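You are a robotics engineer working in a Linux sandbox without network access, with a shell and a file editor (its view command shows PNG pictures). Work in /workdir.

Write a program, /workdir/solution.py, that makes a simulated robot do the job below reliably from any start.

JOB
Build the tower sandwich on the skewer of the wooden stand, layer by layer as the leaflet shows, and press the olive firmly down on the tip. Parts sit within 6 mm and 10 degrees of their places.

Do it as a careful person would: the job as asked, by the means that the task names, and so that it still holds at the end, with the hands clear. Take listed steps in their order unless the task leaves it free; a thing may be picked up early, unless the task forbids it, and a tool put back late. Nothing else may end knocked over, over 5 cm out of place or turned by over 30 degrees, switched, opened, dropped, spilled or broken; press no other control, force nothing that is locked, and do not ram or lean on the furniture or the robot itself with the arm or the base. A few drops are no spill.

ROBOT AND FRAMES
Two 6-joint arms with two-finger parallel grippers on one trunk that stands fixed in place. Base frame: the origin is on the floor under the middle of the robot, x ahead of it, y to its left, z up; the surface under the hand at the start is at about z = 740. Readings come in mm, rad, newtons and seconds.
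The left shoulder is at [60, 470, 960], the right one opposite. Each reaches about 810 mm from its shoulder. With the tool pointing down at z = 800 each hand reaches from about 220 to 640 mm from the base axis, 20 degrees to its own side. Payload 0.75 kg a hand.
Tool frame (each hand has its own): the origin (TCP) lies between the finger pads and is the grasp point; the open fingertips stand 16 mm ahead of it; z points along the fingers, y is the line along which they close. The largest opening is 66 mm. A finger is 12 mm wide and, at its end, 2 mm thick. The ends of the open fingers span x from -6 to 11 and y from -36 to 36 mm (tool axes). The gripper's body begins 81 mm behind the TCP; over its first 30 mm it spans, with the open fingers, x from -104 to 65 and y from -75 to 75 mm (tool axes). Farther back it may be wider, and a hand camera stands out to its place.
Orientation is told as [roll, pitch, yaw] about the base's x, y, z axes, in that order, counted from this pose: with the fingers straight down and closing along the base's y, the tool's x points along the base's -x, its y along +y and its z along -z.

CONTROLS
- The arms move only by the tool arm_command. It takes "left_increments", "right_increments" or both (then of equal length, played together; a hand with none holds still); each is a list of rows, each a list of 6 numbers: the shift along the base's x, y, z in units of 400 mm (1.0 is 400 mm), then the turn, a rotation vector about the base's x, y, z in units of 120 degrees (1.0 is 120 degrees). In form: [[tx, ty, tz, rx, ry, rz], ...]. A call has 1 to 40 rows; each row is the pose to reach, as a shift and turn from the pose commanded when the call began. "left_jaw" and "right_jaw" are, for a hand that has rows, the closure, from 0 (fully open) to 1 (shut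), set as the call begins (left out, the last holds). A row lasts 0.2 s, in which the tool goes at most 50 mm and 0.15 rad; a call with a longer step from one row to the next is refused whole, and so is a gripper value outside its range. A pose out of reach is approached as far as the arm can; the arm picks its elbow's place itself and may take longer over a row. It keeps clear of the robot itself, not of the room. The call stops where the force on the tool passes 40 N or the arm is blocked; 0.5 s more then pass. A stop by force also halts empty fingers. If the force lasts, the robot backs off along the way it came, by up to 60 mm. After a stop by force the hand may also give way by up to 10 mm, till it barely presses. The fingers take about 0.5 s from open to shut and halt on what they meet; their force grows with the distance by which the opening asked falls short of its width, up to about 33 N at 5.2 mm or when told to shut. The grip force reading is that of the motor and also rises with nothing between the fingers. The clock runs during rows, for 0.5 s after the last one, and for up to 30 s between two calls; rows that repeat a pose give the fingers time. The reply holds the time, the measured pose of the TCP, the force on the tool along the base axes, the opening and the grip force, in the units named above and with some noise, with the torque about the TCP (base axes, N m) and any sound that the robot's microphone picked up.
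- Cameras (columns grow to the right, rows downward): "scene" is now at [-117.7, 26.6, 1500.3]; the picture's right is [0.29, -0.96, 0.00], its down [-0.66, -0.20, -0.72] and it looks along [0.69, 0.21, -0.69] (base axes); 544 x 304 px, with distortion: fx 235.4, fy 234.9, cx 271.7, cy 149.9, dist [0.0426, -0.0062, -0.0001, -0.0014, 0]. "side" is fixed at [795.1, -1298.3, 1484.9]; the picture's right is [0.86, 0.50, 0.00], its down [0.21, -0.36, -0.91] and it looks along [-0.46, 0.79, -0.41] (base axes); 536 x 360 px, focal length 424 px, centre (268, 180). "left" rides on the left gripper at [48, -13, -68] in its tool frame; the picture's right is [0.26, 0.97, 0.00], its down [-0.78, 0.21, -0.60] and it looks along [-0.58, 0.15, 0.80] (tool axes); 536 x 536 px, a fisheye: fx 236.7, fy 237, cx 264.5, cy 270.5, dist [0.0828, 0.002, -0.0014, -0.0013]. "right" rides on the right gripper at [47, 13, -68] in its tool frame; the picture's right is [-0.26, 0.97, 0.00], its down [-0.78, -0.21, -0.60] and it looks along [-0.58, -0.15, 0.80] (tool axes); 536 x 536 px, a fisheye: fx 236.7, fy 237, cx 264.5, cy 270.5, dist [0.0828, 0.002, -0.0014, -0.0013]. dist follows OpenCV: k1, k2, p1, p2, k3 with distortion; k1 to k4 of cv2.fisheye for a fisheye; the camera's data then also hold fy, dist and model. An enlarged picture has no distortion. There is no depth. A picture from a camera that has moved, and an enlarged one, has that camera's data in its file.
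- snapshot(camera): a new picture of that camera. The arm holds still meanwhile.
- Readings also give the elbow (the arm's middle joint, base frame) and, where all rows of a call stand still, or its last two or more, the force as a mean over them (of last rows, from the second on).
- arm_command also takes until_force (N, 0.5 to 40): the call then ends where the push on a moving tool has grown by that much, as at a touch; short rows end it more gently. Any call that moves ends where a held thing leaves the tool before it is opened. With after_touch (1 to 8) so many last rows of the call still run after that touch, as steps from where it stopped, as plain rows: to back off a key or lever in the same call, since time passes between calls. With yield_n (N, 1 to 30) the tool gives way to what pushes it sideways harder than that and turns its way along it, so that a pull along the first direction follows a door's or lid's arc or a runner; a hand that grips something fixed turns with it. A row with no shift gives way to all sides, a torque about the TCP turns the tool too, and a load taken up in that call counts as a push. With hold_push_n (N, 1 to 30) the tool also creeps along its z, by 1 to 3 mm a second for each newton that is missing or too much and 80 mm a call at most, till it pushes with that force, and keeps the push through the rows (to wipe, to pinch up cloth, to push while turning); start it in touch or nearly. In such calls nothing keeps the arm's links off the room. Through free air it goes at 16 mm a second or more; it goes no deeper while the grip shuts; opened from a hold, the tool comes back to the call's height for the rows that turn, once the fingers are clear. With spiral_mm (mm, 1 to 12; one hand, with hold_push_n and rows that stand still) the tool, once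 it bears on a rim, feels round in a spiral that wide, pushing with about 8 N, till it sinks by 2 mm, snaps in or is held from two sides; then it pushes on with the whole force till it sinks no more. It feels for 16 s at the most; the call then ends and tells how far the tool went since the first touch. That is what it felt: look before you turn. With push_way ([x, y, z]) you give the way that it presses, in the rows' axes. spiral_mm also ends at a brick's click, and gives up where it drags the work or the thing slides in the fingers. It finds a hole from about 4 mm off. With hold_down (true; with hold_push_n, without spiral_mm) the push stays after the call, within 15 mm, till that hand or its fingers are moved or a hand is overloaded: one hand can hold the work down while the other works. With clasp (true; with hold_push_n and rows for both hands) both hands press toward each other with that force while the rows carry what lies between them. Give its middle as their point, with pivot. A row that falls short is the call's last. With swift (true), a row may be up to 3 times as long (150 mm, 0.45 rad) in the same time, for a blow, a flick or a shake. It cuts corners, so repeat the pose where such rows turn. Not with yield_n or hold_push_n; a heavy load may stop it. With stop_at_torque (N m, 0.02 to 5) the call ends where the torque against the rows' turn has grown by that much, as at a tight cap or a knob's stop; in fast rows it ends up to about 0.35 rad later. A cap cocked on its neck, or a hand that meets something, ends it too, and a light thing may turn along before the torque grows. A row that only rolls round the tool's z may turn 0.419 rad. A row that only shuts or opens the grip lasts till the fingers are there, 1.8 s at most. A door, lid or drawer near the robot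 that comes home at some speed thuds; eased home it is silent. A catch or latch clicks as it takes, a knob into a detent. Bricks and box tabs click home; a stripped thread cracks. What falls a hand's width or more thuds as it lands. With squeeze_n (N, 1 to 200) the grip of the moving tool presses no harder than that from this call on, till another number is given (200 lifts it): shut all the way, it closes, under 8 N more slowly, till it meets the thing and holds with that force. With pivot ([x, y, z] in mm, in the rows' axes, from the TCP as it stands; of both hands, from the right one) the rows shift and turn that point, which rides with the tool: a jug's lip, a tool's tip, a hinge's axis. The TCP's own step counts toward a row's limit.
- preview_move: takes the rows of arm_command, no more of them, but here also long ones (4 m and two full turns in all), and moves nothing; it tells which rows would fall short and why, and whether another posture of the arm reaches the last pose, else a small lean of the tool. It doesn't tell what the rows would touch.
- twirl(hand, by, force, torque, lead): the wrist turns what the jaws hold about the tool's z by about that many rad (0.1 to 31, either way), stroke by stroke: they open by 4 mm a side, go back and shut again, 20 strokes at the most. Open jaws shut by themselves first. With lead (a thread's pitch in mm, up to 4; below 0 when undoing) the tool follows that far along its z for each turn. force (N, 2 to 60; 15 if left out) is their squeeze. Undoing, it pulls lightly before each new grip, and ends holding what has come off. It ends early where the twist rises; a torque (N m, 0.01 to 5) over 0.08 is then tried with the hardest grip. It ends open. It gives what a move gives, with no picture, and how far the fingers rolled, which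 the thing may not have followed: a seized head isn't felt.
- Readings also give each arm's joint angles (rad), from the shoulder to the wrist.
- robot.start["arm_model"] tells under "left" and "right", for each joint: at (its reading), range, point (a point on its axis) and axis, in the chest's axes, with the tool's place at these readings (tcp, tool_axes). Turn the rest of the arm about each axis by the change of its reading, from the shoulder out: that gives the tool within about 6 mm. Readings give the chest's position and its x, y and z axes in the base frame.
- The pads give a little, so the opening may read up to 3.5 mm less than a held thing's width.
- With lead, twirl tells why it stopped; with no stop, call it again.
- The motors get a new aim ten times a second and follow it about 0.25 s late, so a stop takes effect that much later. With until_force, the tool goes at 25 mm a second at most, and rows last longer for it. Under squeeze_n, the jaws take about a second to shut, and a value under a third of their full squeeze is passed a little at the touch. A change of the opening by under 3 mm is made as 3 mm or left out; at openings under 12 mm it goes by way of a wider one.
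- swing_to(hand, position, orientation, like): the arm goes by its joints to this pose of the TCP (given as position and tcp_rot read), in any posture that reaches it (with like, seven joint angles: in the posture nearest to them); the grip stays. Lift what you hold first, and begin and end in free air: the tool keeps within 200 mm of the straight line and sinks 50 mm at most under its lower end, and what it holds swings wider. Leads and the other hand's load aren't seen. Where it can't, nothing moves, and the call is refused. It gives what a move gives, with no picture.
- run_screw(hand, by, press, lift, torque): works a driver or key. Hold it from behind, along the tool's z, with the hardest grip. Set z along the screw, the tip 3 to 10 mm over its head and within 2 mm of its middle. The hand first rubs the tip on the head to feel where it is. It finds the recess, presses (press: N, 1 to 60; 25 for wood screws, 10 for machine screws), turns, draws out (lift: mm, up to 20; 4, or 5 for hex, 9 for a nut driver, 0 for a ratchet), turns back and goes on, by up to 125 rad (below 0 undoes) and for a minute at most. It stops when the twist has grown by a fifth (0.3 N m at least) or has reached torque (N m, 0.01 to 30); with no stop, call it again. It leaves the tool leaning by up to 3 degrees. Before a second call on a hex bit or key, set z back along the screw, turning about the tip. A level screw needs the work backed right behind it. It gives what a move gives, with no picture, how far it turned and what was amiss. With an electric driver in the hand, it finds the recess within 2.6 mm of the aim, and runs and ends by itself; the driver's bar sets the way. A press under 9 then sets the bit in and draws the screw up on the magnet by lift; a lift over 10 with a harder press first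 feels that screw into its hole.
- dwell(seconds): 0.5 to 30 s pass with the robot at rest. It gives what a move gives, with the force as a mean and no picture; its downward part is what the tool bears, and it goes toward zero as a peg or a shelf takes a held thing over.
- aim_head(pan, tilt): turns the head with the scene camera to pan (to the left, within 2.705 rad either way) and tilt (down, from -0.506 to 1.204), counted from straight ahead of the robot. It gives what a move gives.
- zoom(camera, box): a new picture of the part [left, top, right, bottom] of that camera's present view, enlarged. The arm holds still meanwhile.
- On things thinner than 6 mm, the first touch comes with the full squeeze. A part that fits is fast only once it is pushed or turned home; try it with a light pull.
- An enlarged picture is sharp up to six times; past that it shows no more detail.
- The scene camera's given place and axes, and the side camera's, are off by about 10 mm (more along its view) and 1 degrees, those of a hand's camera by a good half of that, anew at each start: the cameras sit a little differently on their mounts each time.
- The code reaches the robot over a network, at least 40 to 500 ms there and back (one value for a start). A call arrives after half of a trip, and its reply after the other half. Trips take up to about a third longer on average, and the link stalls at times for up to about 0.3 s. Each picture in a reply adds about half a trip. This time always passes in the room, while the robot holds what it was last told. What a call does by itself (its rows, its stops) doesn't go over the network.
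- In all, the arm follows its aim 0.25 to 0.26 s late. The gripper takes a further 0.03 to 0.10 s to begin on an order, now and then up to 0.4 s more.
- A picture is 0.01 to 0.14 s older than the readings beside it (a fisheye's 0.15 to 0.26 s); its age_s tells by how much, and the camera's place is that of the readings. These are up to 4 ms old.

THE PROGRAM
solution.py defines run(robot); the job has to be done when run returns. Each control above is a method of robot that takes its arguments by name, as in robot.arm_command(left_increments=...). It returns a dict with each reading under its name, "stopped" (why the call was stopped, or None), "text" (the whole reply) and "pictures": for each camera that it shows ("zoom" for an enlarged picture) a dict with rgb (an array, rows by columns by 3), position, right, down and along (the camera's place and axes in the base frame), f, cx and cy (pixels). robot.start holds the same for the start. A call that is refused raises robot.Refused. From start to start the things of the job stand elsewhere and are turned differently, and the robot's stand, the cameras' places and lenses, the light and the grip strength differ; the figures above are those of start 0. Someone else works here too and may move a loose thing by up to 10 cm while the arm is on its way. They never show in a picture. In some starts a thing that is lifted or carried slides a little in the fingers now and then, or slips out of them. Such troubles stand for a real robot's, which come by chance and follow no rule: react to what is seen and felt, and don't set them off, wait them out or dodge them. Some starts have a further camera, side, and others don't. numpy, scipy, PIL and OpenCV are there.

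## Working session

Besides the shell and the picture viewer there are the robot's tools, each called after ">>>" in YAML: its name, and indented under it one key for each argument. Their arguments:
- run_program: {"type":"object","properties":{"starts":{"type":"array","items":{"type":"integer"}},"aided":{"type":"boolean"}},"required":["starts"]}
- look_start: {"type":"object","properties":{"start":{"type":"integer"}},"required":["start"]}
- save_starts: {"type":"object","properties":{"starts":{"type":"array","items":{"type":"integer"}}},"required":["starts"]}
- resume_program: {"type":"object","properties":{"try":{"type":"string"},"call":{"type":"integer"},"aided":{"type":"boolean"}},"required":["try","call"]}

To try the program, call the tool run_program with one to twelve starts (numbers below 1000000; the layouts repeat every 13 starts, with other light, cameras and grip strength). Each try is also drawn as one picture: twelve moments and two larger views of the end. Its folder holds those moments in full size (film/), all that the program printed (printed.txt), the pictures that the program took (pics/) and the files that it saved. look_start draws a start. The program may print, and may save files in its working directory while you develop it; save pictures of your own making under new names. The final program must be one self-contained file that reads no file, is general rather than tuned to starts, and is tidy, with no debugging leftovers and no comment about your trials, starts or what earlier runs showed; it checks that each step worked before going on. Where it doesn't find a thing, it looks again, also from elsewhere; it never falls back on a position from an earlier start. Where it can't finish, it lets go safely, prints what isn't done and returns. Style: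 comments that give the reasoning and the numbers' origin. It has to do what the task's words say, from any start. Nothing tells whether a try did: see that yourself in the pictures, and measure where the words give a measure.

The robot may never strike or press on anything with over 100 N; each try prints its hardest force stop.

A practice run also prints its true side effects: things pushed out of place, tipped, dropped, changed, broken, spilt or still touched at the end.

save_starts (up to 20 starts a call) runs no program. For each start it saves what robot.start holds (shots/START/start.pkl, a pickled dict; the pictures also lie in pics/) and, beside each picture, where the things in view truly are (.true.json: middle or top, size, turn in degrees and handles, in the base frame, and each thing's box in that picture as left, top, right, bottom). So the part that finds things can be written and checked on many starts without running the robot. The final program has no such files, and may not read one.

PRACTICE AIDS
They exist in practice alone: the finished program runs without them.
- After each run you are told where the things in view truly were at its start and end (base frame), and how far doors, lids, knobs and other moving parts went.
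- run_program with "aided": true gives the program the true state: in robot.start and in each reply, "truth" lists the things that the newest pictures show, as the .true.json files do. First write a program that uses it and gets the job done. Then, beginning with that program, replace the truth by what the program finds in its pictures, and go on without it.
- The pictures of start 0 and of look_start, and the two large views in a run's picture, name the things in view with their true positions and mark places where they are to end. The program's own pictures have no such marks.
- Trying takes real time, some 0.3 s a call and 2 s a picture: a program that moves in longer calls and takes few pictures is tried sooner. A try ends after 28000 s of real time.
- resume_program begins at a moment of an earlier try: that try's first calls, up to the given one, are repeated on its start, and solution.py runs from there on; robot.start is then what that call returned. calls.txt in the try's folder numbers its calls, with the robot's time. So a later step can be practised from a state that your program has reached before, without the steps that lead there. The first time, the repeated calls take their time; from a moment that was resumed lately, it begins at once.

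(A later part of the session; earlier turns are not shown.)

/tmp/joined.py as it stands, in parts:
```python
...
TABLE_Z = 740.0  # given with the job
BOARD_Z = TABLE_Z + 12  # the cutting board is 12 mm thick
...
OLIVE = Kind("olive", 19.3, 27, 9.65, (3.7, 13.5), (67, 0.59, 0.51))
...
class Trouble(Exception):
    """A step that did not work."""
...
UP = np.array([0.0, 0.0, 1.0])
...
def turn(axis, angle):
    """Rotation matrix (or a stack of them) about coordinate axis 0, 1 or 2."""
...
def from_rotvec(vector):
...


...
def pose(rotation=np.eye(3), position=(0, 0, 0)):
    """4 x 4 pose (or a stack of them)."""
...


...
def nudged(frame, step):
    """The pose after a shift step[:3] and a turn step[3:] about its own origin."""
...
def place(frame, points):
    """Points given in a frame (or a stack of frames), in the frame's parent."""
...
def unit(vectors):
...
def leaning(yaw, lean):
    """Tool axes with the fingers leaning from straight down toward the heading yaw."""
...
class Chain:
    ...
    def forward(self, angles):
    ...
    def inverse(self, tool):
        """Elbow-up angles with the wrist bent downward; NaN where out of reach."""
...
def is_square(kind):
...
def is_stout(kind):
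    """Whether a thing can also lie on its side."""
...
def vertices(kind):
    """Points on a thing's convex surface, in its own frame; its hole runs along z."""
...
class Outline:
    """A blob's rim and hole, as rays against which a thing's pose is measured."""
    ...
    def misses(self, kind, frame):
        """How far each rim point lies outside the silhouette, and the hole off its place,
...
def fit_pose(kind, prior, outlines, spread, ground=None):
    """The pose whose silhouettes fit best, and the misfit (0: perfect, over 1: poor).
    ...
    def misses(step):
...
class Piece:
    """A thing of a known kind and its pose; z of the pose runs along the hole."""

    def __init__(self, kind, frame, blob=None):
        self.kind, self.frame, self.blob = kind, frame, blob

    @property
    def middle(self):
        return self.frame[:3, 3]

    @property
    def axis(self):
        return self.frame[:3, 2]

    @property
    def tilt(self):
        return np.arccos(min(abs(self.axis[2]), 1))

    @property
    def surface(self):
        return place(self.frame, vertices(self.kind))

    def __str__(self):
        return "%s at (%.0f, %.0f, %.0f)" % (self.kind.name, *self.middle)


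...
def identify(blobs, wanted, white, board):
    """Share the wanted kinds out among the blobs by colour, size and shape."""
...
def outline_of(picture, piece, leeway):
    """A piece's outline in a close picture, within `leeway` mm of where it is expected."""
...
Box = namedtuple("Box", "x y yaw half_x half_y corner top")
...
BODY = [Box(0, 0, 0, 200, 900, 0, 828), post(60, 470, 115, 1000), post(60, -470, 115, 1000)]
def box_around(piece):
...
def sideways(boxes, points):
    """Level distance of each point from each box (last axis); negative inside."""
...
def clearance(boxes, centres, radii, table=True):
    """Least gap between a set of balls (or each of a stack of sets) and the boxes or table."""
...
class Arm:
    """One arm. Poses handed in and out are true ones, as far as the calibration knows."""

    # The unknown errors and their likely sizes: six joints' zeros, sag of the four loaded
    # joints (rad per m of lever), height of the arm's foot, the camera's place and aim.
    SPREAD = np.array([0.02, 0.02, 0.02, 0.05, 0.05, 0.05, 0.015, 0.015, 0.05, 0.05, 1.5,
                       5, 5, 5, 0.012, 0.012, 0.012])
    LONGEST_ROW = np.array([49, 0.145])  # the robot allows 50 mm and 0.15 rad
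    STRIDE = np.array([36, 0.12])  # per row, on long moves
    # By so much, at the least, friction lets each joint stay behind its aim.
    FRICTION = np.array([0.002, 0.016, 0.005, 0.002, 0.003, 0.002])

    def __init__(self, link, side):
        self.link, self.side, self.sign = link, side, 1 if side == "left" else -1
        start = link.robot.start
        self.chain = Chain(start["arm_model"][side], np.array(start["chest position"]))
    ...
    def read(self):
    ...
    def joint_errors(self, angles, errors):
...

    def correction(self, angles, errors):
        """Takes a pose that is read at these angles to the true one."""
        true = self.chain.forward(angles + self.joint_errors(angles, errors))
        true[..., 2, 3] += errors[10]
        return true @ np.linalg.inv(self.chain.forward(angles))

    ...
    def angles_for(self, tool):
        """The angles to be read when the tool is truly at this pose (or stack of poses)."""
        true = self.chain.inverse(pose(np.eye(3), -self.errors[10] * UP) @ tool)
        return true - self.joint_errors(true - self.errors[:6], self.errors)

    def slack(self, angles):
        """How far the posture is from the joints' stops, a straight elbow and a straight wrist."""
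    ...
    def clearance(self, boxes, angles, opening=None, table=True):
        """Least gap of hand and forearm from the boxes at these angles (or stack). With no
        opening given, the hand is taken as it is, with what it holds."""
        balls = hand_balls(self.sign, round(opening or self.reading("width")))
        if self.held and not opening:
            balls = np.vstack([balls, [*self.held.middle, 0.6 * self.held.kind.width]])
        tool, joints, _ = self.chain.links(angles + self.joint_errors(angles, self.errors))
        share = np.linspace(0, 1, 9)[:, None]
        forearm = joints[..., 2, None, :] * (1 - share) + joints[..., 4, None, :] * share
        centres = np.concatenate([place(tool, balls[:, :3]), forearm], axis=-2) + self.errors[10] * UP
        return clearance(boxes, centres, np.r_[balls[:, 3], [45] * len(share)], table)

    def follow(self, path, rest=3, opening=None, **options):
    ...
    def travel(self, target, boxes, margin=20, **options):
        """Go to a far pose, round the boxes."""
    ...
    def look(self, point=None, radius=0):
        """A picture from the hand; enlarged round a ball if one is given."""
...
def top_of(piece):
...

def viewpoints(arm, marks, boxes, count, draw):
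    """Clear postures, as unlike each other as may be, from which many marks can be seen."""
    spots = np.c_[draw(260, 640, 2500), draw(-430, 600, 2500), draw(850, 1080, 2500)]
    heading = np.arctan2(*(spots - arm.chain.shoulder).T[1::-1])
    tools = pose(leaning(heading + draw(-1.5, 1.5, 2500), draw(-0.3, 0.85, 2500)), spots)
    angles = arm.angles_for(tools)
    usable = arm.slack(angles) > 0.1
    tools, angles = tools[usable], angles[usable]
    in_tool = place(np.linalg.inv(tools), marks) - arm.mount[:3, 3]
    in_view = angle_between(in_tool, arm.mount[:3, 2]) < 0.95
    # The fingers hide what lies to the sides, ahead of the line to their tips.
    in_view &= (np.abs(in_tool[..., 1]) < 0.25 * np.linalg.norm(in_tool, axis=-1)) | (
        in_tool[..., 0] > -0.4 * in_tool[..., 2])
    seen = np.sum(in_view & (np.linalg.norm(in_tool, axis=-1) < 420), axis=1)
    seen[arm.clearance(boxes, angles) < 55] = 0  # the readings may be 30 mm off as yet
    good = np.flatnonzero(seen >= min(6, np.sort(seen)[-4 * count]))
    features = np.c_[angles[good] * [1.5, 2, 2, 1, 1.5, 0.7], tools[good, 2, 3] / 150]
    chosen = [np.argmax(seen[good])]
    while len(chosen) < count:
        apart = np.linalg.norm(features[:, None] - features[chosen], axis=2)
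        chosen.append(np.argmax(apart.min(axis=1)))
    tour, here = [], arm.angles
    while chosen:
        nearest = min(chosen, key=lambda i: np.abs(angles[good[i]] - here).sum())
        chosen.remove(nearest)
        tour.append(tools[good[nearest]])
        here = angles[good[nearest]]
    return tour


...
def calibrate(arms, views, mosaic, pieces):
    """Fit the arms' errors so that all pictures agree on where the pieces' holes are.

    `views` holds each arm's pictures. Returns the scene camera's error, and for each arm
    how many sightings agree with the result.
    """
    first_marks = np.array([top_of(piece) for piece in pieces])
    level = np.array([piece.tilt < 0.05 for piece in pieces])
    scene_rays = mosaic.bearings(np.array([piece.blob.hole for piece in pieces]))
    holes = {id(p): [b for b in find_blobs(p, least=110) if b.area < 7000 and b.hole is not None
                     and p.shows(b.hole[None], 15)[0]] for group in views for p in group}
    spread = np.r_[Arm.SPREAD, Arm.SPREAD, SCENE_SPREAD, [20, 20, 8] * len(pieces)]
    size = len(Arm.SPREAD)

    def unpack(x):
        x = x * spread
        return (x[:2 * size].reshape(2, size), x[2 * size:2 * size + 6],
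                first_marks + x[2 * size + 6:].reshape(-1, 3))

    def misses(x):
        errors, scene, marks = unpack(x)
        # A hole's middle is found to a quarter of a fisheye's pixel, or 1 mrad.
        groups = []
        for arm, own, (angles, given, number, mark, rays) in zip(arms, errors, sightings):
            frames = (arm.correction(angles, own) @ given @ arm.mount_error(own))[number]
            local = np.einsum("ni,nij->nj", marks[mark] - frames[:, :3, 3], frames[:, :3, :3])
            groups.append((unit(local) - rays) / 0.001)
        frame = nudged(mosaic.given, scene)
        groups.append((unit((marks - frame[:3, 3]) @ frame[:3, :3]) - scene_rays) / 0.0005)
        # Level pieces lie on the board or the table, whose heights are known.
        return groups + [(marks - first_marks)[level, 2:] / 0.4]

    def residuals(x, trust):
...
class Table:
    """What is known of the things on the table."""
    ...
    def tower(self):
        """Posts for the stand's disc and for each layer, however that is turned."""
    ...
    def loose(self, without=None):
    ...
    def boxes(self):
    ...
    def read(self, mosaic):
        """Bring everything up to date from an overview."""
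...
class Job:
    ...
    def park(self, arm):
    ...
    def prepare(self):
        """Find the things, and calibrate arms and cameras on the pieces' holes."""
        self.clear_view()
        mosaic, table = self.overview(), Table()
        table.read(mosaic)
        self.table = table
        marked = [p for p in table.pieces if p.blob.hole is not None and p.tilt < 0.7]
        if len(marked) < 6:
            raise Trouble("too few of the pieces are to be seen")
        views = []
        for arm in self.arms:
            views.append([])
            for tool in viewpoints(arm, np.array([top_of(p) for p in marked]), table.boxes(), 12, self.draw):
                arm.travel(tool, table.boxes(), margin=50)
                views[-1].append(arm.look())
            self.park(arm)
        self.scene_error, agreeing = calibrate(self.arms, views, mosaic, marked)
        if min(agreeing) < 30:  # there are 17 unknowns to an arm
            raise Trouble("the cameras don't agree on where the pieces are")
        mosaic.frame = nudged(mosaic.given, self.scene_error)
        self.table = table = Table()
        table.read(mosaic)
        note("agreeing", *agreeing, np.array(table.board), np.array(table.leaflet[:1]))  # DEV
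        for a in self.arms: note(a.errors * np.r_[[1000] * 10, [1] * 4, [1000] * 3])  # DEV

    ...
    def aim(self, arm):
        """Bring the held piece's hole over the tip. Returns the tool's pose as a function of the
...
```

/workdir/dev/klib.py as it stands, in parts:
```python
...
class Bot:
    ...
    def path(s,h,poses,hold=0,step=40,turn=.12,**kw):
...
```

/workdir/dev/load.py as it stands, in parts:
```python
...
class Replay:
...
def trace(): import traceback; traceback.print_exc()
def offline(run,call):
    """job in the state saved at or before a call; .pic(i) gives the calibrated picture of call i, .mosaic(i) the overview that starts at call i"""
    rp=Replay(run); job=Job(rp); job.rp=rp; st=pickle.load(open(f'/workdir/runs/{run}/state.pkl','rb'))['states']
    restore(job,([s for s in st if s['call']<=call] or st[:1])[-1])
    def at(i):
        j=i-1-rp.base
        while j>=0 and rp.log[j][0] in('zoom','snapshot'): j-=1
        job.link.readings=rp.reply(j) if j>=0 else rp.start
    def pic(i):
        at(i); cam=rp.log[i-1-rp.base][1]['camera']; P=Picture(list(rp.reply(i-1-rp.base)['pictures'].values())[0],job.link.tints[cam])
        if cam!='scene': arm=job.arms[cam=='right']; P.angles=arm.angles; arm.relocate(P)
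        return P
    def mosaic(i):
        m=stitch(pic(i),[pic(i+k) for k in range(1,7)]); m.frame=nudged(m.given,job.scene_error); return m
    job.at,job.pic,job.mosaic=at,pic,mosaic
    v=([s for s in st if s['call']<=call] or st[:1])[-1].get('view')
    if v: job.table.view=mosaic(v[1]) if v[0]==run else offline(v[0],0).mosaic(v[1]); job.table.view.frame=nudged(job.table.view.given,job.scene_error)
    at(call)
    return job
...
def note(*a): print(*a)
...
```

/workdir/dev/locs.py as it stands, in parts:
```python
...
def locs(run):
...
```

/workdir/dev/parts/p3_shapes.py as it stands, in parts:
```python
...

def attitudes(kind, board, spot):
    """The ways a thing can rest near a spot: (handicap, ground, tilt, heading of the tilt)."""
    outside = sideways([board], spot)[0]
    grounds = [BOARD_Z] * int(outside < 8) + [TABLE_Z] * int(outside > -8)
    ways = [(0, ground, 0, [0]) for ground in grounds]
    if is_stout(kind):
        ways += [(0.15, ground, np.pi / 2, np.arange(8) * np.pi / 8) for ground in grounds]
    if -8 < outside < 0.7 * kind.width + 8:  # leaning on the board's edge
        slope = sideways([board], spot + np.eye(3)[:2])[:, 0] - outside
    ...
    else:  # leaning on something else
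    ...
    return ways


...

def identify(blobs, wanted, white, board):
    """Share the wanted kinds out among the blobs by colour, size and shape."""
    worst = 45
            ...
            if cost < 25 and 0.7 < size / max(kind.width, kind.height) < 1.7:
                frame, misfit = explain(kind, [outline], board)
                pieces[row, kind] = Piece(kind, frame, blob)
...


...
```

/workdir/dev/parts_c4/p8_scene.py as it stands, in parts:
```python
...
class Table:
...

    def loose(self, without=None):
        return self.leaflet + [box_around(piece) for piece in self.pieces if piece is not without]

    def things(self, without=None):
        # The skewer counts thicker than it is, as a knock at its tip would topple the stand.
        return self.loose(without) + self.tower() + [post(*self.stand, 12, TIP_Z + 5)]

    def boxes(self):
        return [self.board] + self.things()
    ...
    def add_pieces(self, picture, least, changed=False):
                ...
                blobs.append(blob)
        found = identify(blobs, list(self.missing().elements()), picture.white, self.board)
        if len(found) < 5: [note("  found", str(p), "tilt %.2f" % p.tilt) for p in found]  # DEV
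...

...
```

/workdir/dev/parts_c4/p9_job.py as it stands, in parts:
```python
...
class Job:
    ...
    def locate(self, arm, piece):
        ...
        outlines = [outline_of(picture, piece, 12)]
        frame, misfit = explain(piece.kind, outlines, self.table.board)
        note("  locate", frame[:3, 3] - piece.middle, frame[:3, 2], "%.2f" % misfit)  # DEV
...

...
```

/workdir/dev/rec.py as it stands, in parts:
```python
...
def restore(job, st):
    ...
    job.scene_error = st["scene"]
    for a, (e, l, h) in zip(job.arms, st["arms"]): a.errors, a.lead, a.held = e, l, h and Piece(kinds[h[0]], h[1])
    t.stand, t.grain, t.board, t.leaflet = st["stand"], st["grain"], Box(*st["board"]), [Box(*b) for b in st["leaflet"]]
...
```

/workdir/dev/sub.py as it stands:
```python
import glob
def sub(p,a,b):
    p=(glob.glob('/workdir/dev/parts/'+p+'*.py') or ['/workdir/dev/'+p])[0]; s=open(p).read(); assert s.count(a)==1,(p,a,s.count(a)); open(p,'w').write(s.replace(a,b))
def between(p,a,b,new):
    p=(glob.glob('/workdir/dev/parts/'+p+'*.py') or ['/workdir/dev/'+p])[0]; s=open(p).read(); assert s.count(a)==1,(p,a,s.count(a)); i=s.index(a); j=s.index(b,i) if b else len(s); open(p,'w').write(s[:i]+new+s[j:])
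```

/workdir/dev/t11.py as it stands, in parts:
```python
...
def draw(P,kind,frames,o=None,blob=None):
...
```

```bash
cd /workdir && cat > /tmp/ed.py <<'EOF'
exec(open('/workdir/dev/sub.py').read())
between('p4','''    # The unknown errors and their likely sizes''','''    LONGEST_ROW''','''    # The unknown errors and their likely sizes: six joints' zeros, sag of the four loaded
    # joints (rad per m of lever), the place and tilt of the arm's foot, the camera's place and aim.
    SPREAD = np.array([0.02, 0.02, 0.02, 0.05, 0.05, 0.05, 0.005, 0.006, 0.01, 0.01,
                       1, 1, 2, 0.005, 0.005, 5, 5, 5, 0.012, 0.012, 0.012])
''')
between('p4','''    def correction(self, angles, errors):''','''    @property
    def camera''','''    def foot_error(self, errors):
        shoulder = self.chain.shoulder
        return pose(from_rotvec([*errors[13:15], 0]), shoulder + errors[10:13]) @ pose(position=-shoulder)

    @staticmethod
    def mount_error(errors):
        return pose(from_rotvec(errors[18:21]), errors[15:18])

    def correction(self, angles, errors):
        """Takes a pose that is read at these angles to the true one."""
        true = self.foot_error(errors) @ self.chain.forward(angles + self.joint_errors(angles, errors))
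        return true @ np.linalg.inv(self.chain.forward(angles))

''')
sub('p4','true = self.chain.inverse(pose(np.eye(3), -self.errors[10] * UP) @ tool)','true = self.chain.inverse(np.linalg.inv(self.foot_error(self.errors)) @ tool)')
sub('p4','''        centres = np.concatenate([place(tool, balls[:, :3]), forearm], axis=-2) + self.errors[10] * UP
''','''        centres = np.concatenate([place(tool, balls[:, :3]), forearm], axis=-2)
        centres = place(self.foot_error(self.errors), centres)
''')
between('p5','def viewpoints(','''    in_tool = place''','''def viewpoints(arm, marks, boxes, count, draw, close=False):
    """Clear postures, as unlike each other as may be, from which many marks can be seen.

    Before the calibration the readings may be 30 mm off, so the hand stays high and plain.
    The `close` postures are like those in which it grips and threads.
    """
    tries = 8000
    spots = np.c_[draw(260, 680, tries), draw(-430, 600, tries), draw(790, 1080, tries)]
    heading = np.arctan2(*(spots - arm.chain.shoulder).T[1::-1])
    if close:
        tools = pose(leaning(draw(-np.pi, np.pi, tries), draw(-1, -0.4, tries)), spots)
    else:
        tools = pose(leaning(heading + draw(-1.5, 1.5, tries), draw(-0.3, 0.85, tries)), spots)
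    angles = arm.angles_for(tools)
    usable = arm.slack(angles) > 0.1
    tools, angles = tools[usable], angles[usable]
''')
sub('p5','''    seen[arm.clearance(boxes, angles) < 55] = 0  # the readings may be 30 mm off as yet
    good = np.flatnonzero(seen >= min(6, np.sort(seen)[-4 * count]))
''','''    seen[arm.clearance(boxes, angles) < (30 if close else 60)] = 0
    seen[arm.clearance(BODY, angles, table=False) < 15] = 0
    good = np.flatnonzero(seen >= min(5, np.sort(seen)[-4 * count]))
''')
sub('p5','b.area < 7000 and','b.area < 16000 and')
sub('p5','''    def misses(x):
        errors, scene, marks = unpack(x)
        # A hole's middle is found to a quarter of a fisheye's pixel, or 1 mrad.
''','''    def misses(x):
        errors, scene, marks = unpack(x)
        # A hole's middle is found to a quarter of a fisheye's pixel, or 1 mrad, and to 0.2 mm.
''')
sub('p5','''            groups.append((unit(local) - rays) / 0.001)
''','''            noise = np.hypot(0.001, 0.2 / np.linalg.norm(local, axis=1, keepdims=True))
            groups.append((unit(local) - rays) / noise)
''')
sub('p5','''        # Level pieces lie on the board or the table, whose heights are known.
        return groups + [(marks - first_marks)[level, 2:] / 0.4]
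''','''        # Level pieces lie on the board or the table, whose heights are known. That binds them
        # only loosely at first, as the overview may have taken the one for the other.
        return groups + [(marks - first_marks)[level, 2:] / (3 if search else 0.4)]
''')
between('p9','''        views = []
        for arm in self.arms:''','''        note("agreeing"''','''        views = [[], []]
        for close in (False, True):
            marks = np.array([top_of(piece) for piece in marked])
            for arm, pictures in zip(self.arms, views):
                for tool in viewpoints(arm, marks, table.boxes(), 12, self.draw, close):
                    arm.travel(tool, table.boxes(), margin=30 if close else 50)
                    pictures.append(arm.look())
                self.park(arm)
            self.scene_error, agreeing = calibrate(self.arms, views, mosaic, marked)
            if min(agreeing) < 30:  # there are 21 unknowns to an arm
                raise Trouble("the cameras don't agree on where the pieces are")
            mosaic.frame = nudged(mosaic.given, self.scene_error)
            self.table = table = Table()
            table.read(mosaic)
            note("agreeing", *agreeing)  # DEV
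''')
sub('p9','note("agreeing", *agreeing, np.array(table.board), np.array(table.leaflet[:1]))','note("board", np.array(table.board), np.array(table.leaflet[:1]))')
sub('p9','a.errors * np.r_[[1000] * 10, [1] * 4, [1000] * 3]','np.round(np.where(Arm.SPREAD < 0.5, 1000, 1) * a.errors, 1)')
sub('rec.py','a.errors, a.lead, a.held = e, l,','a.errors, a.lead, a.held = e if len(e) > 17 else np.r_[e[:10], 0, 0, e[10], 0, 0, e[11:]], l,')
EOF
python3 /tmp/ed.py && cat > dev/t23.py <<'EOF'
exec(open('/workdir/dev/load.py').read())
# calibrate() on recorded views; store as the runs' calibration for later offline tests
out={}
for run in sys.argv[1:]:
    job=offline(run,70); old=[a.errors for a in job.arms]
    for a in job.arms: a.errors=np.zeros(21)
    job.scene_error=np.zeros(6)
    first=[i+1 for i,l in enumerate(job.rp.log) if l[0]=='snapshot' and l[1]['camera']=='scene'][0]
    m=job.mosaic(first); T=Table(); T.read(m)
    marked=[p for p in T.pieces if p.blob.hole is not None and p.tilt<0.7]
    calls=[[i+1 for i,l in enumerate(job.rp.log) if l[0]=='snapshot' and l[1]['camera']==s] for s in ('left','right')]
    views=[[job.pic(i) for i in c[:12]] for c in calls]
    t=time.time(); sc,ag=calibrate(job.arms,views,m,marked); print(run,len(marked),ag,[len(s[2]) for s in DEV[2]],'%.1f s'%(time.time()-t))
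    for a in job.arms: print('  ',np.round(np.where(Arm.SPREAD<.5,1000,1)*a.errors,1))
    if len(calls[0])>30:
        for v,c in zip(views,calls): v+=[job.pic(i) for i in c[12::4]]
        t=time.time(); sc,ag=calibrate(job.arms,views,m,marked); print(run,ag,[len(s[2]) for s in DEV[2]],'%.1f s'%(time.time()-t))
        for a in job.arms: print('  ',np.round(np.where(Arm.SPREAD<.5,1000,1)*a.errors,1))
    print('   dz',DEV[0][2][:,2]-np.array([top_of(p) for p in marked])[:,2])
    out[run]=([a.errors for a in job.arms],sc)
    pickle.dump(out[run],open(f'/workdir/runs/{run}/recal.pkl','wb'))
EOF
python3 dev/t23.py 018_start130 018_start135 018_start140 017_start130 017_start135 017_start140 016_start3 | grep -v "grown\|table"
```

```text
018_start130 18 [np.int64(72), np.int64(66)] [72, 66] 3.2 s
   [-23.   -5.1   6.1  52.1   2.4 -39.5   0.5  -5.3   2.7   4.2   0.    0.1  -1.    1.   -7.7   3.2   3.2  -8.8  -6.7  -4.3  -6.5]
   [-18.5  -0.    2.6  37.7  44.7   1.4  -1.2  -6.9   5.7  -1.1   0.2  -0.1   0.8  -0.5   1.6   3.2  -0.7   4.9   2.5   4.2   2.3]
018_start130 [np.int64(144), np.int64(109)] [144, 119] 3.7 s
   [-23.   -4.6   6.1  52.1   2.3 -38.2   1.4  -3.1   1.8   4.    0.   -0.   -1.4   0.6  -8.9   3.2   2.8  -8.4  -7.3  -3.8  -7.6]
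   [-18.7  -0.1   2.9  37.5  45.6   0.7   0.  -11.   -6.   -9.7   0.2   0.1  -0.1   0.3   2.    2.9  -0.2   4.6   2.7   4.4   2.8]
   dz [ 0.27  1.06 -0.08 -0.18  0.15  0.04 -0.07  0.09 -0.19  0.04 -0.31  0.09 -0.48  0.12  0.06  0.38  0.43 -0.05]
018_start135 17 [np.int64(73), np.int64(76)] [73, 76] 3.0 s
   [ -2.3  -3.   -6.8  11.9  18.3 -21.2  -1.2  -3.7   4.7  -0.2   0.5  -0.2  -2.5   0.6  -0.3   4.1  -0.1  10.1   3.4  -2.3  -6.7]
   [  6.6  -2.3  11.8 -16.1 -20.2  -8.1   3.4  -2.9   5.6   0.7   0.5   0.6   0.    0.2  -9.7  -1.5  -2.5  -3.9 -12.8   4.5   2.6]
018_start135 [np.int64(135), np.int64(146)] [135, 146] 3.6 s
   [ -1.5  -1.6  -7.6  11.4  18.2 -22.1   2.   -0.2   3.5  -1.4   0.5  -0.3  -2.8  -0.1  -0.7   4.1  -0.2  10.    3.2  -3.   -6.9]
   [  7.   -4.4   9.8 -16.1 -19.8  -8.5   2.8  -0.   -1.3  -5.5   0.5   0.7  -0.4   0.3 -10.8  -1.4  -2.1  -4.  -12.1   4.1   2.8]
   dz [ 0.01 -0.04 -0.18 -0.13 -0.   -0.01  0.07 -0.13  0.03 -0.05  0.16  0.19  0.21  0.21  0.11 -0.09 -0.21]
018_start140 17 [np.int64(69), np.int64(62)] [69, 62] 3.0 s
   [-23.4  -2.6  -1.9  74.7 -29.9  -8.5   5.8   0.5   6.6  -9.7  -0.1  -0.3  -1.1   2.6  -3.8   1.8  -1.7  -8.1  -4.4  -4.3  -5.8]
   [ 12.   -6.3  -4.  -18.2 -33.  -11.8   0.9  -1.6  -6.5   0.8   0.1   0.6  -0.3  -2.   -2.4  -2.   -2.8  -9.   -6.8   3.5   2.3]
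018_start140 [np.int64(126), np.int64(109)] [134, 114] 3.5 s
   [-21.3  -1.3  -1.6  74.3 -28.5  -4.    7.4  -4.2   2.7  -6.8  -0.1  -1.1  -1.9   3.2  -3.3   1.1  -1.6  -9.   -5.6  -2.   -7.7]
   [ 10.7  -8.7  -5.6 -18.3 -33.  -13.3  -0.2   3.3  -3.5  -2.4   0.1   1.4  -0.4  -3.   -4.8  -1.8  -2.5  -9.1  -6.4   3.    3. ]
   dz [ 1.87  1.16  0.1  -0.29 -0.05 -0.12 -0.11  0.04  0.15  0.1   0.12 -0.11  0.09 -0.48  0.31  0.18  1.17]
017_start130 18 [np.int64(73), np.int64(63)] [73, 63] 3.1 s
   [-23.   -6.3   4.8  52.5   2.3 -38.4  -1.1  -1.5   0.8  -0.5  -0.    0.   -0.8   0.8  -7.5   3.2   3.   -8.5  -7.3  -3.6  -7.3]
   [-18.8  -2.2   1.1  37.5  43.8   1.6  -1.9  -2.1   3.4   2.3   0.2  -0.    1.    0.5   0.4   3.2  -1.    5.    2.6   4.1   1.8]
   dz [-0.24  1.   -0.13  0.02  0.05 -0.12  0.09  0.11 -0.15  0.06 -0.24  0.02 -0.19  0.08  0.03  0.17  0.2  -0.02]
017_start135 17 [np.int64(73), np.int64(76)] [73, 76] 2.9 s
   [ -2.7  -1.5  -6.3  12.   18.5 -22.5   0.2  -4.8   4.6   0.3   0.5   0.1  -2.9   0.4  -0.    4.1  -0.1  10.1   3.3  -3.3  -6.3]
   [  7.4  -0.   10.8 -16.4 -20.4  -6.9   1.9   1.1  -2.3   3.1   0.5   0.3   0.4  -2.   -7.3  -1.1  -2.4  -4.  -12.3   3.7   2. ]
   dz [ 0.02 -0.15 -0.01 -0.11  0.03 -0.08  0.18 -0.1   0.08  0.07 -0.    0.09  0.1   0.    0.03 -0.04 -0.01]
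017_start140 17 [np.int64(66), np.int64(61)] [66, 61] 3.0 s
   [-21.6  -7.5  -2.8  74.2 -30.   -8.2   4.1   0.3  14.2  -9.6  -0.1  -1.2  -0.6   1.2  -5.2   1.3  -1.7  -8.1  -3.7  -3.4  -4.1]
   [  9.8 -10.2  -6.3 -18.6 -33.2 -12.9   0.2   1.5   3.3  -0.9   0.1   1.5   0.4  -0.4  -2.7  -2.1  -2.5  -8.5  -5.2   3.8   2.9]
   dz [ 0.67  0.35  0.05  0.03 -0.06 -0.45 -0.09  0.14  0.11  0.03 -0.16  0.1   0.24 -0.37  0.27 -5.32  0.77]
016_start3 18 [np.int64(79), np.int64(66)] [79, 67] 3.2 s
   [ 1.1  0.7  3.4  7.7  9.8 -2.6  0.6 -1.8  0.1 -2.2  0.2 -0.6 -1.2 -0.4 -0.6 -1.9  1.  10.8 -4.1  0.3  0.4]
   [ -6.1   5.9   3.5  29.4 -11.3  23.6   0.6   0.1   0.7   3.3  -0.4  -0.2   0.5  -2.7   3.   -2.1  -1.4  -2.5  -8.5  11.4  11.6]
   dz [ 0.49  0.19 -0.1  -0.06 -0.06  0.04  0.12  0.05 -0.14 -0.27 -0.01 -0.1   0.13 -0.18  0.29  0.09  0.04  0.58]
```

```bash
cd /workdir && cat > /tmp/ed.py <<'EOF'
exec(open('/workdir/dev/sub.py').read())
between('p3','def attitudes(','def identify(','''# A way to rest: on which box, how tilted and toward which headings, and leaning on which other box.
Attitude = namedtuple("Attitude", "handicap floor tilt headings prop")


def attitudes(kind, supports, on_level):
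    """The ways a thing can rest on the supports, with its middle on a line of sight."""
    ways = []
    for floor in supports:
        spot = on_level(floor.top + kind.height / 2)
        props = [box for box in supports if box.top > floor.top + 3]
        outside = sideways([floor] + props, spot)
        if outside[0] > 8 or np.any(outside[1:] < -8):
            continue
        handicap = 0.2 * (floor.top > BOARD_Z)
        ways.append(Attitude(handicap, floor, 0, [0], None))
        if is_stout(kind):  # seen aslant, an upright olive has the outline of one that lies
            ways.append(Attitude(handicap + (0.5 if kind is OLIVE else 0.1), floor, np.pi / 2,
                                 np.arange(8) * np.pi / 8, None))
        for prop, apart in zip(props, outside[1:]):
            if apart < 0.7 * kind.width + 8:
                slope = sideways([prop], spot + np.eye(3)[:2])[:, 0] - apart
                ways += [Attitude(handicap + 0.1, floor, tilt, [np.arctan2(slope[1], slope[0])], prop)
                         for tilt in (0.4, 0.8)]
    return ways


def unrest(kind, frame, way, supports):
    """By how many mm a pose hangs beside its floor, reaches into a support, or misses its prop."""
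    middle, axis, surface = frame[:3, 3], frame[:3, 2], place(frame, vertices(kind))
    sunk = np.minimum(-sideways(supports, surface), np.array(supports)[:, 6] - surface[:, 2:]).max()
    amiss = max(sideways([way.floor], middle)[0], sunk)
    if way.prop:  # the prop's edge lies in the plane of the underside
        apart = sideways([way.prop], middle)[0]
        edge = middle - apart * turn(2, way.headings[0])[:, 0] + (way.prop.top - middle[2]) * UP
        amiss = max(amiss, abs((middle - edge) @ axis - kind.height / 2))
    return amiss


def explain(kind, outlines, supports):
    """The likeliest resting pose of a thing of this kind with these outlines, and its misfit."""
    eye, ahead = outlines[0].eye, outlines[0].axes[:, 2]

    def on_level(height):
        return eye + ahead * (height - eye[2]) / ahead[2]

    found = [(np.inf, None)]
    for way in attitudes(kind, supports, on_level):
        starts, ground = [], way.floor.top
        for heading in way.headings:
            for spin in np.arange(6) * np.pi / 12 if is_square(kind) else [0]:
                rotation = turn(2, heading) @ turn(1, way.tilt) @ turn(2, spin)
                starts.append(pose(rotation, on_level(ground - (vertices(kind) @ rotation[2]).min())))
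        start = min(starts, key=lambda frame: np.abs(outlines[0].misses(kind, frame)[:-2]).mean())
        sway = 0.3 if way.prop else 0.001
        frame, misfit = fit_pose(kind, start, outlines, [30, 30, 10, sway, sway, 1], ground)
        found.append((misfit + way.handicap + 0.15 * max(unrest(kind, frame, way, supports) - 2, 0), frame))
    misfit, frame = min(found, key=lambda entry: entry[0])
    return frame, misfit


''')
sub('p3','def identify(blobs, wanted, white, board):','def identify(blobs, wanted, white, supports):')
sub('p3','explain(kind, [outline], board)','explain(kind, [outline], supports)')
sub('p8','''    def loose(self, without=None):
        return self.leaflet + [box_around(piece) for piece in self.pieces if piece is not without]
''','''    def loose(self, without=None):
        return self.leaflet + [box_around(piece) for piece in self.pieces if piece is not without]

    def supports(self):
        """What a piece can lie or lean on: table, board, the stand's disc, and other pieces."""
        return ([Box(0, 0, 0, 2000, 2000, 0, TABLE_Z), self.board, self.tower()[0]]
                + [box_around(piece) for piece in self.pieces if piece.tilt < 0.15])
''')
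sub('p8','picture.white, self.board)','picture.white, self.supports())')
s=open('/workdir/dev/parts/p9_job.py').read().replace('explain(piece.kind, outlines, self.table.board)','explain(piece.kind, outlines, self.table.supports())'); open('/workdir/dev/parts/p9_job.py','w').write(s)
sub('load.py','''    def at(i):''','''    if recal and os.path.exists(f'/workdir/runs/{run}/recal.pkl'):
        es,job.scene_error=pickle.load(open(f'/workdir/runs/{run}/recal.pkl','rb'))
        for a,e in zip(job.arms,es): a.errors=e
    def at(i):''')
sub('load.py','def offline(run,call):','def offline(run,call,recal=True):')
EOF
python3 /tmp/ed.py && cat > dev/t24.py <<'EOF'
exec(open('/workdir/dev/load.py').read()); exec(open('/workdir/dev/locs.py').read())
note=lambda *a:None
for run in sys.argv[1:]:
    job=offline(run,70); first=[i+1 for i,l in enumerate(job.rp.log) if l[0]=='snapshot' and l[1]['camera']=='scene'][0]
    t=time.time(); T0=Table(); T0.read(job.mosaic(first)); print(run,len(T0.pieces),'%.1f s'%(time.time()-t),[(str(p),round(p.tilt,2)) for p in T0.pieces if p.tilt>0.01])
    for c,P,piece,job in locs(run):
        near=[p for p in T0.pieces if p.kind is piece.kind and np.linalg.norm(p.middle-piece.middle)<10]
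        if near: piece=near[0]
        T=job.table; T.pieces=[p for p in T.pieces if np.linalg.norm(p.middle-piece.middle)>12]
        try: o=outline_of(P,piece,12)
        except Trouble as e: print(c,e); continue
        f,mis=explain(piece.kind,[o],T.supports()); s='%4d %-12s t%.2f %s t%.2f m%.2f'%(c,piece.kind.name[:12],piece.tilt,np.round(f[:3,3]-piece.middle,1),np.arccos(abs(f[2,2])),mis)
        if near:
            o2=Outline(piece.blob,piece.middle); o2.noise*=2; f,mis=explain(piece.kind,[o,o2],T.supports()); s+=' | %s t%.2f m%.2f'%(np.round(f[:3,3]-piece.middle,1),np.arccos(abs(f[2,2])),mis)
        print(s)
EOF
python3 dev/t24.py 017_start130 017_start135 017_start140
```

```text
017_start130 19 2.4 s [('large toast at (671, 437, 757)', np.float64(0.35)), ('tomato at (676, -194, 751)', np.float64(0.27))]
  72 large toast  t0.35 [ 0.8 -0.5  1.9] t0.40 m0.87 | [ 0.3 -0.6  0.6] t0.36 m0.53
 105 chicken patt t0.00 [-0.   0.4  0.1] t0.00 m0.40 | [-0.   0.3  0.1] t0.00 m0.22
 138 cheddar      t0.00 [-0.2  0.5 -0.3] t0.00 m0.54 | [-0.2  0.5 -0.3] t0.00 m0.48
 175 tomato       t0.00 [ 0.3 -0.5  0.4] t0.00 m0.68 | [ 0.3 -0.5  0.2] t0.00 m0.38
 196 tomato       t0.00 [ 0.7 -2.   0.1] t0.00 m0.60
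 228 large toast  t0.00 [-0.9  0.9  0.1] t0.00 m0.42 | [-0.8  0.8  0.1] t0.00 m0.33
 262 omelette     t0.00 [-0.5 -0.1  0.1] t0.00 m0.69 | [-0.5 -0.1  0.1] t0.00 m0.42
 293 sausage      t0.00 [ 0.4  0.2 -0.2] t0.00 m0.82 | [ 0.4  0.2 -0.2] t0.00 m0.50
 315 sausage      t0.00 [-0.4 -0.4 -0.2] t0.00 m0.64
 348 tomato       t0.27 [1.5 0.5 2.2] t0.37 m0.83 | [1.  0.1 0.3] t0.28 m0.57
 371 tomato       t0.00 [-1.4 -2.   0.1] t0.00 m0.88
 402 medium toast t0.00 [-0.3  0.5 -0.1] t0.00 m0.56 | [-0.3  0.5 -0.1] t0.00 m0.35
 434 cheddar      t0.00 [ 1.  -0.7 -0.3] t0.00 m0.18 | [ 1.  -0.7 -0.4] t0.00 m0.17
 455 cheddar      t0.00 [ 0.6 -1.1 -0.3] t0.00 m0.43
 486 sausage      t0.00 [ 0.1 -0.4 -0.1] t0.00 m0.66 | [ 0.2 -0.4 -0.2] t0.00 m0.42
 508 sausage      t0.00 [ 0.1  0.4 -0.1] t0.00 m0.76
 538 cucumber     t0.00 [-1.4  0.7 -0.1] t0.00 m0.78 | [-1.3  0.7 -0. ] t0.00 m0.82
 570 medium toast t0.00 [-0.5 -0.4 -0.2] t0.00 m0.56 | [-0.5 -0.3 -0.1] t0.00 m0.33
 599 cucumber     t0.00 [-0.3 -0.8 -0.2] t0.00 m0.78 | [-0.3 -0.8 -0.2] t0.00 m0.59
 620 cucumber     t0.00 [-0.1 -0.7 -0.1] t0.00 m0.88
 650 small toast  t0.00 [ 0.5 -1.   0. ] t0.00 m0.42 | [ 0.5 -1.   0.1] t0.00 m0.36
 652 small toast  t0.00 [ 0.4 -1.   0. ] t0.00 m0.44 | [ 0.4 -1.   0.1] t0.00 m0.36
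 684 frankfurter  t0.00 [0.2 0.7 0.2] t0.00 m0.75 | [0.2 0.6 0. ] t0.00 m0.46
 716 small toast  t0.00 [-0.2  0.5 -0.2] t0.00 m0.69 | [-0.2  0.4 -0.1] t0.00 m0.42
 745 cherry tomat t0.00 [-0.9 -1.  -0.1] t0.00 m0.07 | [-0.9 -0.9  0. ] t0.00 m0.21
 786 cherry tomat t0.00 [ 0.7 -1.8 -0.1] t0.00 m0.09
017_start135 19 2.3 s [('frankfurter at (285, -1, 752)', np.float64(1.57))]
  72 large toast  t0.00 [-0.  -0.1 -0. ] t0.00 m0.44 | [-0.  -0.1 -0. ] t0.00 m0.24
 102 chicken patt t0.00 [ 0.8  0.4 -0.1] t0.00 m0.37 | [ 0.7  0.4 -0.1] t0.00 m0.22
 112 chicken patt t0.00 [ 1.1  0.4 -0. ] t0.00 m0.37 | [ 1.   0.3 -0.1] t0.00 m0.24
 114 chicken patt t0.00 [1.  0.2 0. ] t0.00 m0.36 | [ 1.   0.2 -0.1] t0.00 m0.24
 124 chicken patt t0.00 [ 1.   0.1 -0. ] t0.00 m0.37 | [ 1.   0.1 -0.1] t0.00 m0.24
 134 chicken patt t0.00 [ 0.8  0.4 -0.1] t0.00 m0.37 | [ 0.8  0.4 -0.1] t0.00 m0.23
 144 chicken patt t0.00 [ 0.7  0.6 -0.1] t0.00 m0.43 | [ 0.7  0.6 -0.2] t0.00 m0.25
 166 chicken patt t0.00 [-0.2 -0.  -0.1] t0.00 m0.36
 199 cheddar      t0.00 [-0.4 -1.1 -0.4] t0.00 m0.93 | [-0.3 -0.4 -0.2] t0.00 m0.57
 231 cheddar      t0.00 [ 2.6 -0.9 -0.4] t0.00 m0.92
 264 tomato       t0.00 [-0.2 -0.2  0.1] t0.00 m0.69 | [-0.2 -0.2  0.1] t0.00 m0.34
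 285 tomato       t0.00 [ 1.1 -0.9  0. ] t0.00 m0.56
 314 tomato       t0.00 [2.  0.4 0.1] t0.00 m0.47
 346 large toast  t0.00 [ 0.9 -0.5  0.1] t0.00 m0.47 | [ 0.8 -0.4  0. ] t0.00 m0.39
 381 large toast  t0.00 [ 0.4  3.6 -0. ] t0.00 m0.50
 413 omelette     t0.00 [ 0.1 -0.5  0.1] t0.00 m0.53 | [ 0.  -0.4  0.1] t0.00 m0.39
 444 sausage      t0.00 [ 0.1 -0.1 -0.1] t0.00 m0.37 | [ 0.1 -0.1 -0.1] t0.00 m0.34
 476 tomato       t0.00 [ 0.  -0.4  0.3] t0.00 m0.73 | [ 0.  -0.3  0.2] t0.00 m0.37
 497 tomato       t0.00 [ 2.3 -0.8  0. ] t0.00 m0.55
 517 tomato       t0.00 [-0.1  0.9  0.1] t0.00 m0.56
 550 tomato       t0.00 [2.9 0.2 0.1] t0.00 m0.50
 582 medium toast t0.00 [-0.   0.5 -0.2] t0.00 m0.57 | [-0.   0.5 -0.2] t0.00 m0.30
 614 cheddar      t0.00 [ 0.3 -0.3 -0.3] t0.00 m0.26 | [ 0.3 -0.3 -0.3] t0.00 m0.28
 635 cheddar      t0.00 [ 4.7  0.7 -0.5] t0.00 m0.60
 667 sausage      t0.00 [ 0.7  0.1 -0.2] t0.00 m0.44 | [ 0.7  0.1 -0.2] t0.00 m0.38
 697 cucumber     t0.00 [ 0.1  0.5 -0.1] t0.00 m1.46 | [ 0.1  0.5 -0.1] t0.00 m1.12
 707 cucumber     t0.00 [ 1.6 -0.4 -0.2] t0.00 m0.80 | [ 1.5 -0.4 -0.3] t0.00 m0.72
 737 medium toast t0.00 [-0.1  0.7 -0.1] t0.00 m0.56 | [-0.1  0.6 -0.2] t0.00 m0.32
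 765 cucumber     t0.00 [ 1.3 -0.8 -0.1] t0.00 m1.34 | [ 1.4 -0.6 -0.2] t0.00 m1.04
 767 cucumber     t0.00 [ 1.6 -0.6 -0.1] t0.00 m1.00 | [ 1.5 -0.5 -0.1] t0.00 m0.89
 801 small toast  t0.00 [-0.2  0.3 -0.2] t0.00 m0.76 | [-0.2  0.3 -0.2] t0.00 m0.44
017_start140 19 2.5 s [('tomato at (637, -86, 751)', np.float64(0.3)), ('sausage at (641, -168, 751)', np.float64(0.32)), ('small toast at (301, 502, 755)', np.float64(0.49)), ('frankfurter at (292, 62, 752)', np.float64(1.57))]
  73 large toast  t0.00 [ 1.6 -0.7 -0.3] t0.00 m0.79 | [ 1.5 -0.6 -0.3] t0.00 m0.52
 106 chicken patt t0.00 [ 0.3  0.  -0.1] t0.00 m0.43 | [ 0.3  0.  -0.2] t0.00 m0.22
 139 cheddar      t0.00 [ 0.7 -0.1 -0.3] t0.00 m0.48 | [ 0.6 -0.  -0.4] t0.00 m0.32
 163 cheddar      t0.00 [ 3.   0.9 -0.4] t0.00 m0.73
 196 tomato       t0.00 [-0. -0. -0.] t0.00 m0.50 | [-0. -0. -0.] t0.00 m0.25
 216 tomato       t0.00 [3.7 0.8 0.1] t0.00 m0.55
 247 large toast  t0.00 [ 2.   0.1 -0.3] t0.00 m0.46 | [ 2.   0.1 -0.4] t0.00 m0.34
 278 omelette     t0.00 [-0.1 -0.8 -0. ] t0.00 m0.56 | [-0.1 -0.7  0. ] t0.00 m0.43
 311 sausage      t0.00 [-0.3 -1.5 -0.2] t0.00 m0.90 | [-0.3 -1.3 -0.1] t0.00 m0.67
 343 tomato       t0.30 [0.4 0.7 1.5] t0.36 m0.29 | [0.3 0.6 1.6] t0.37 m0.39
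 362 tomato       t0.00 [2.  0.1 0.2] t0.00 m0.50
 392 medium toast t0.00 [-0.6 -0.4 -0.2] t0.00 m0.83 | [-0.5 -0.3 -0.1] t0.00 m0.52
 422 cheddar      t0.00 [ 0.2 -1.2 -0.3] t0.00 m1.08 | [ 0.2 -0.4 -0.2] t0.00 m0.62
 453 sausage      t0.32 [0.4 0.4 0.3] t0.35 m0.68 | [ 0.3  0.3 -0.1] t0.32 m0.48
 473 sausage      t0.00 [ 3.4 -0.2 -0.2] t0.00 m0.78
 503 cucumber     t0.00 [-0.4 -0.5 -0.1] t0.00 m1.26 | [-0.2 -0.3 -0. ] t0.00 m0.86
 536 medium toast t0.00 [ 0.6 -0.2 -0.2] t0.00 m0.93 | [ 0.6 -0.1 -0.3] t0.00 m0.47
 565 cucumber     t0.00 [-0.6  0.9 -0.1] t0.00 m0.97 | [-0.5  0.9 -0.1] t0.00 m0.89
 567 cucumber     t0.00 [-0.9  1.  -0.1] t0.00 m1.09 | [-0.8  1.  -0. ] t0.00 m0.98
 587 cucumber     t0.00 [ 3.  -1.8 -0.1] t0.00 m1.41
 616 small toast  t0.00 [-0.5 -0.4 -0.2] t0.00 m0.77 | [-0.4 -0.2 -0. ] t0.00 m0.47
```

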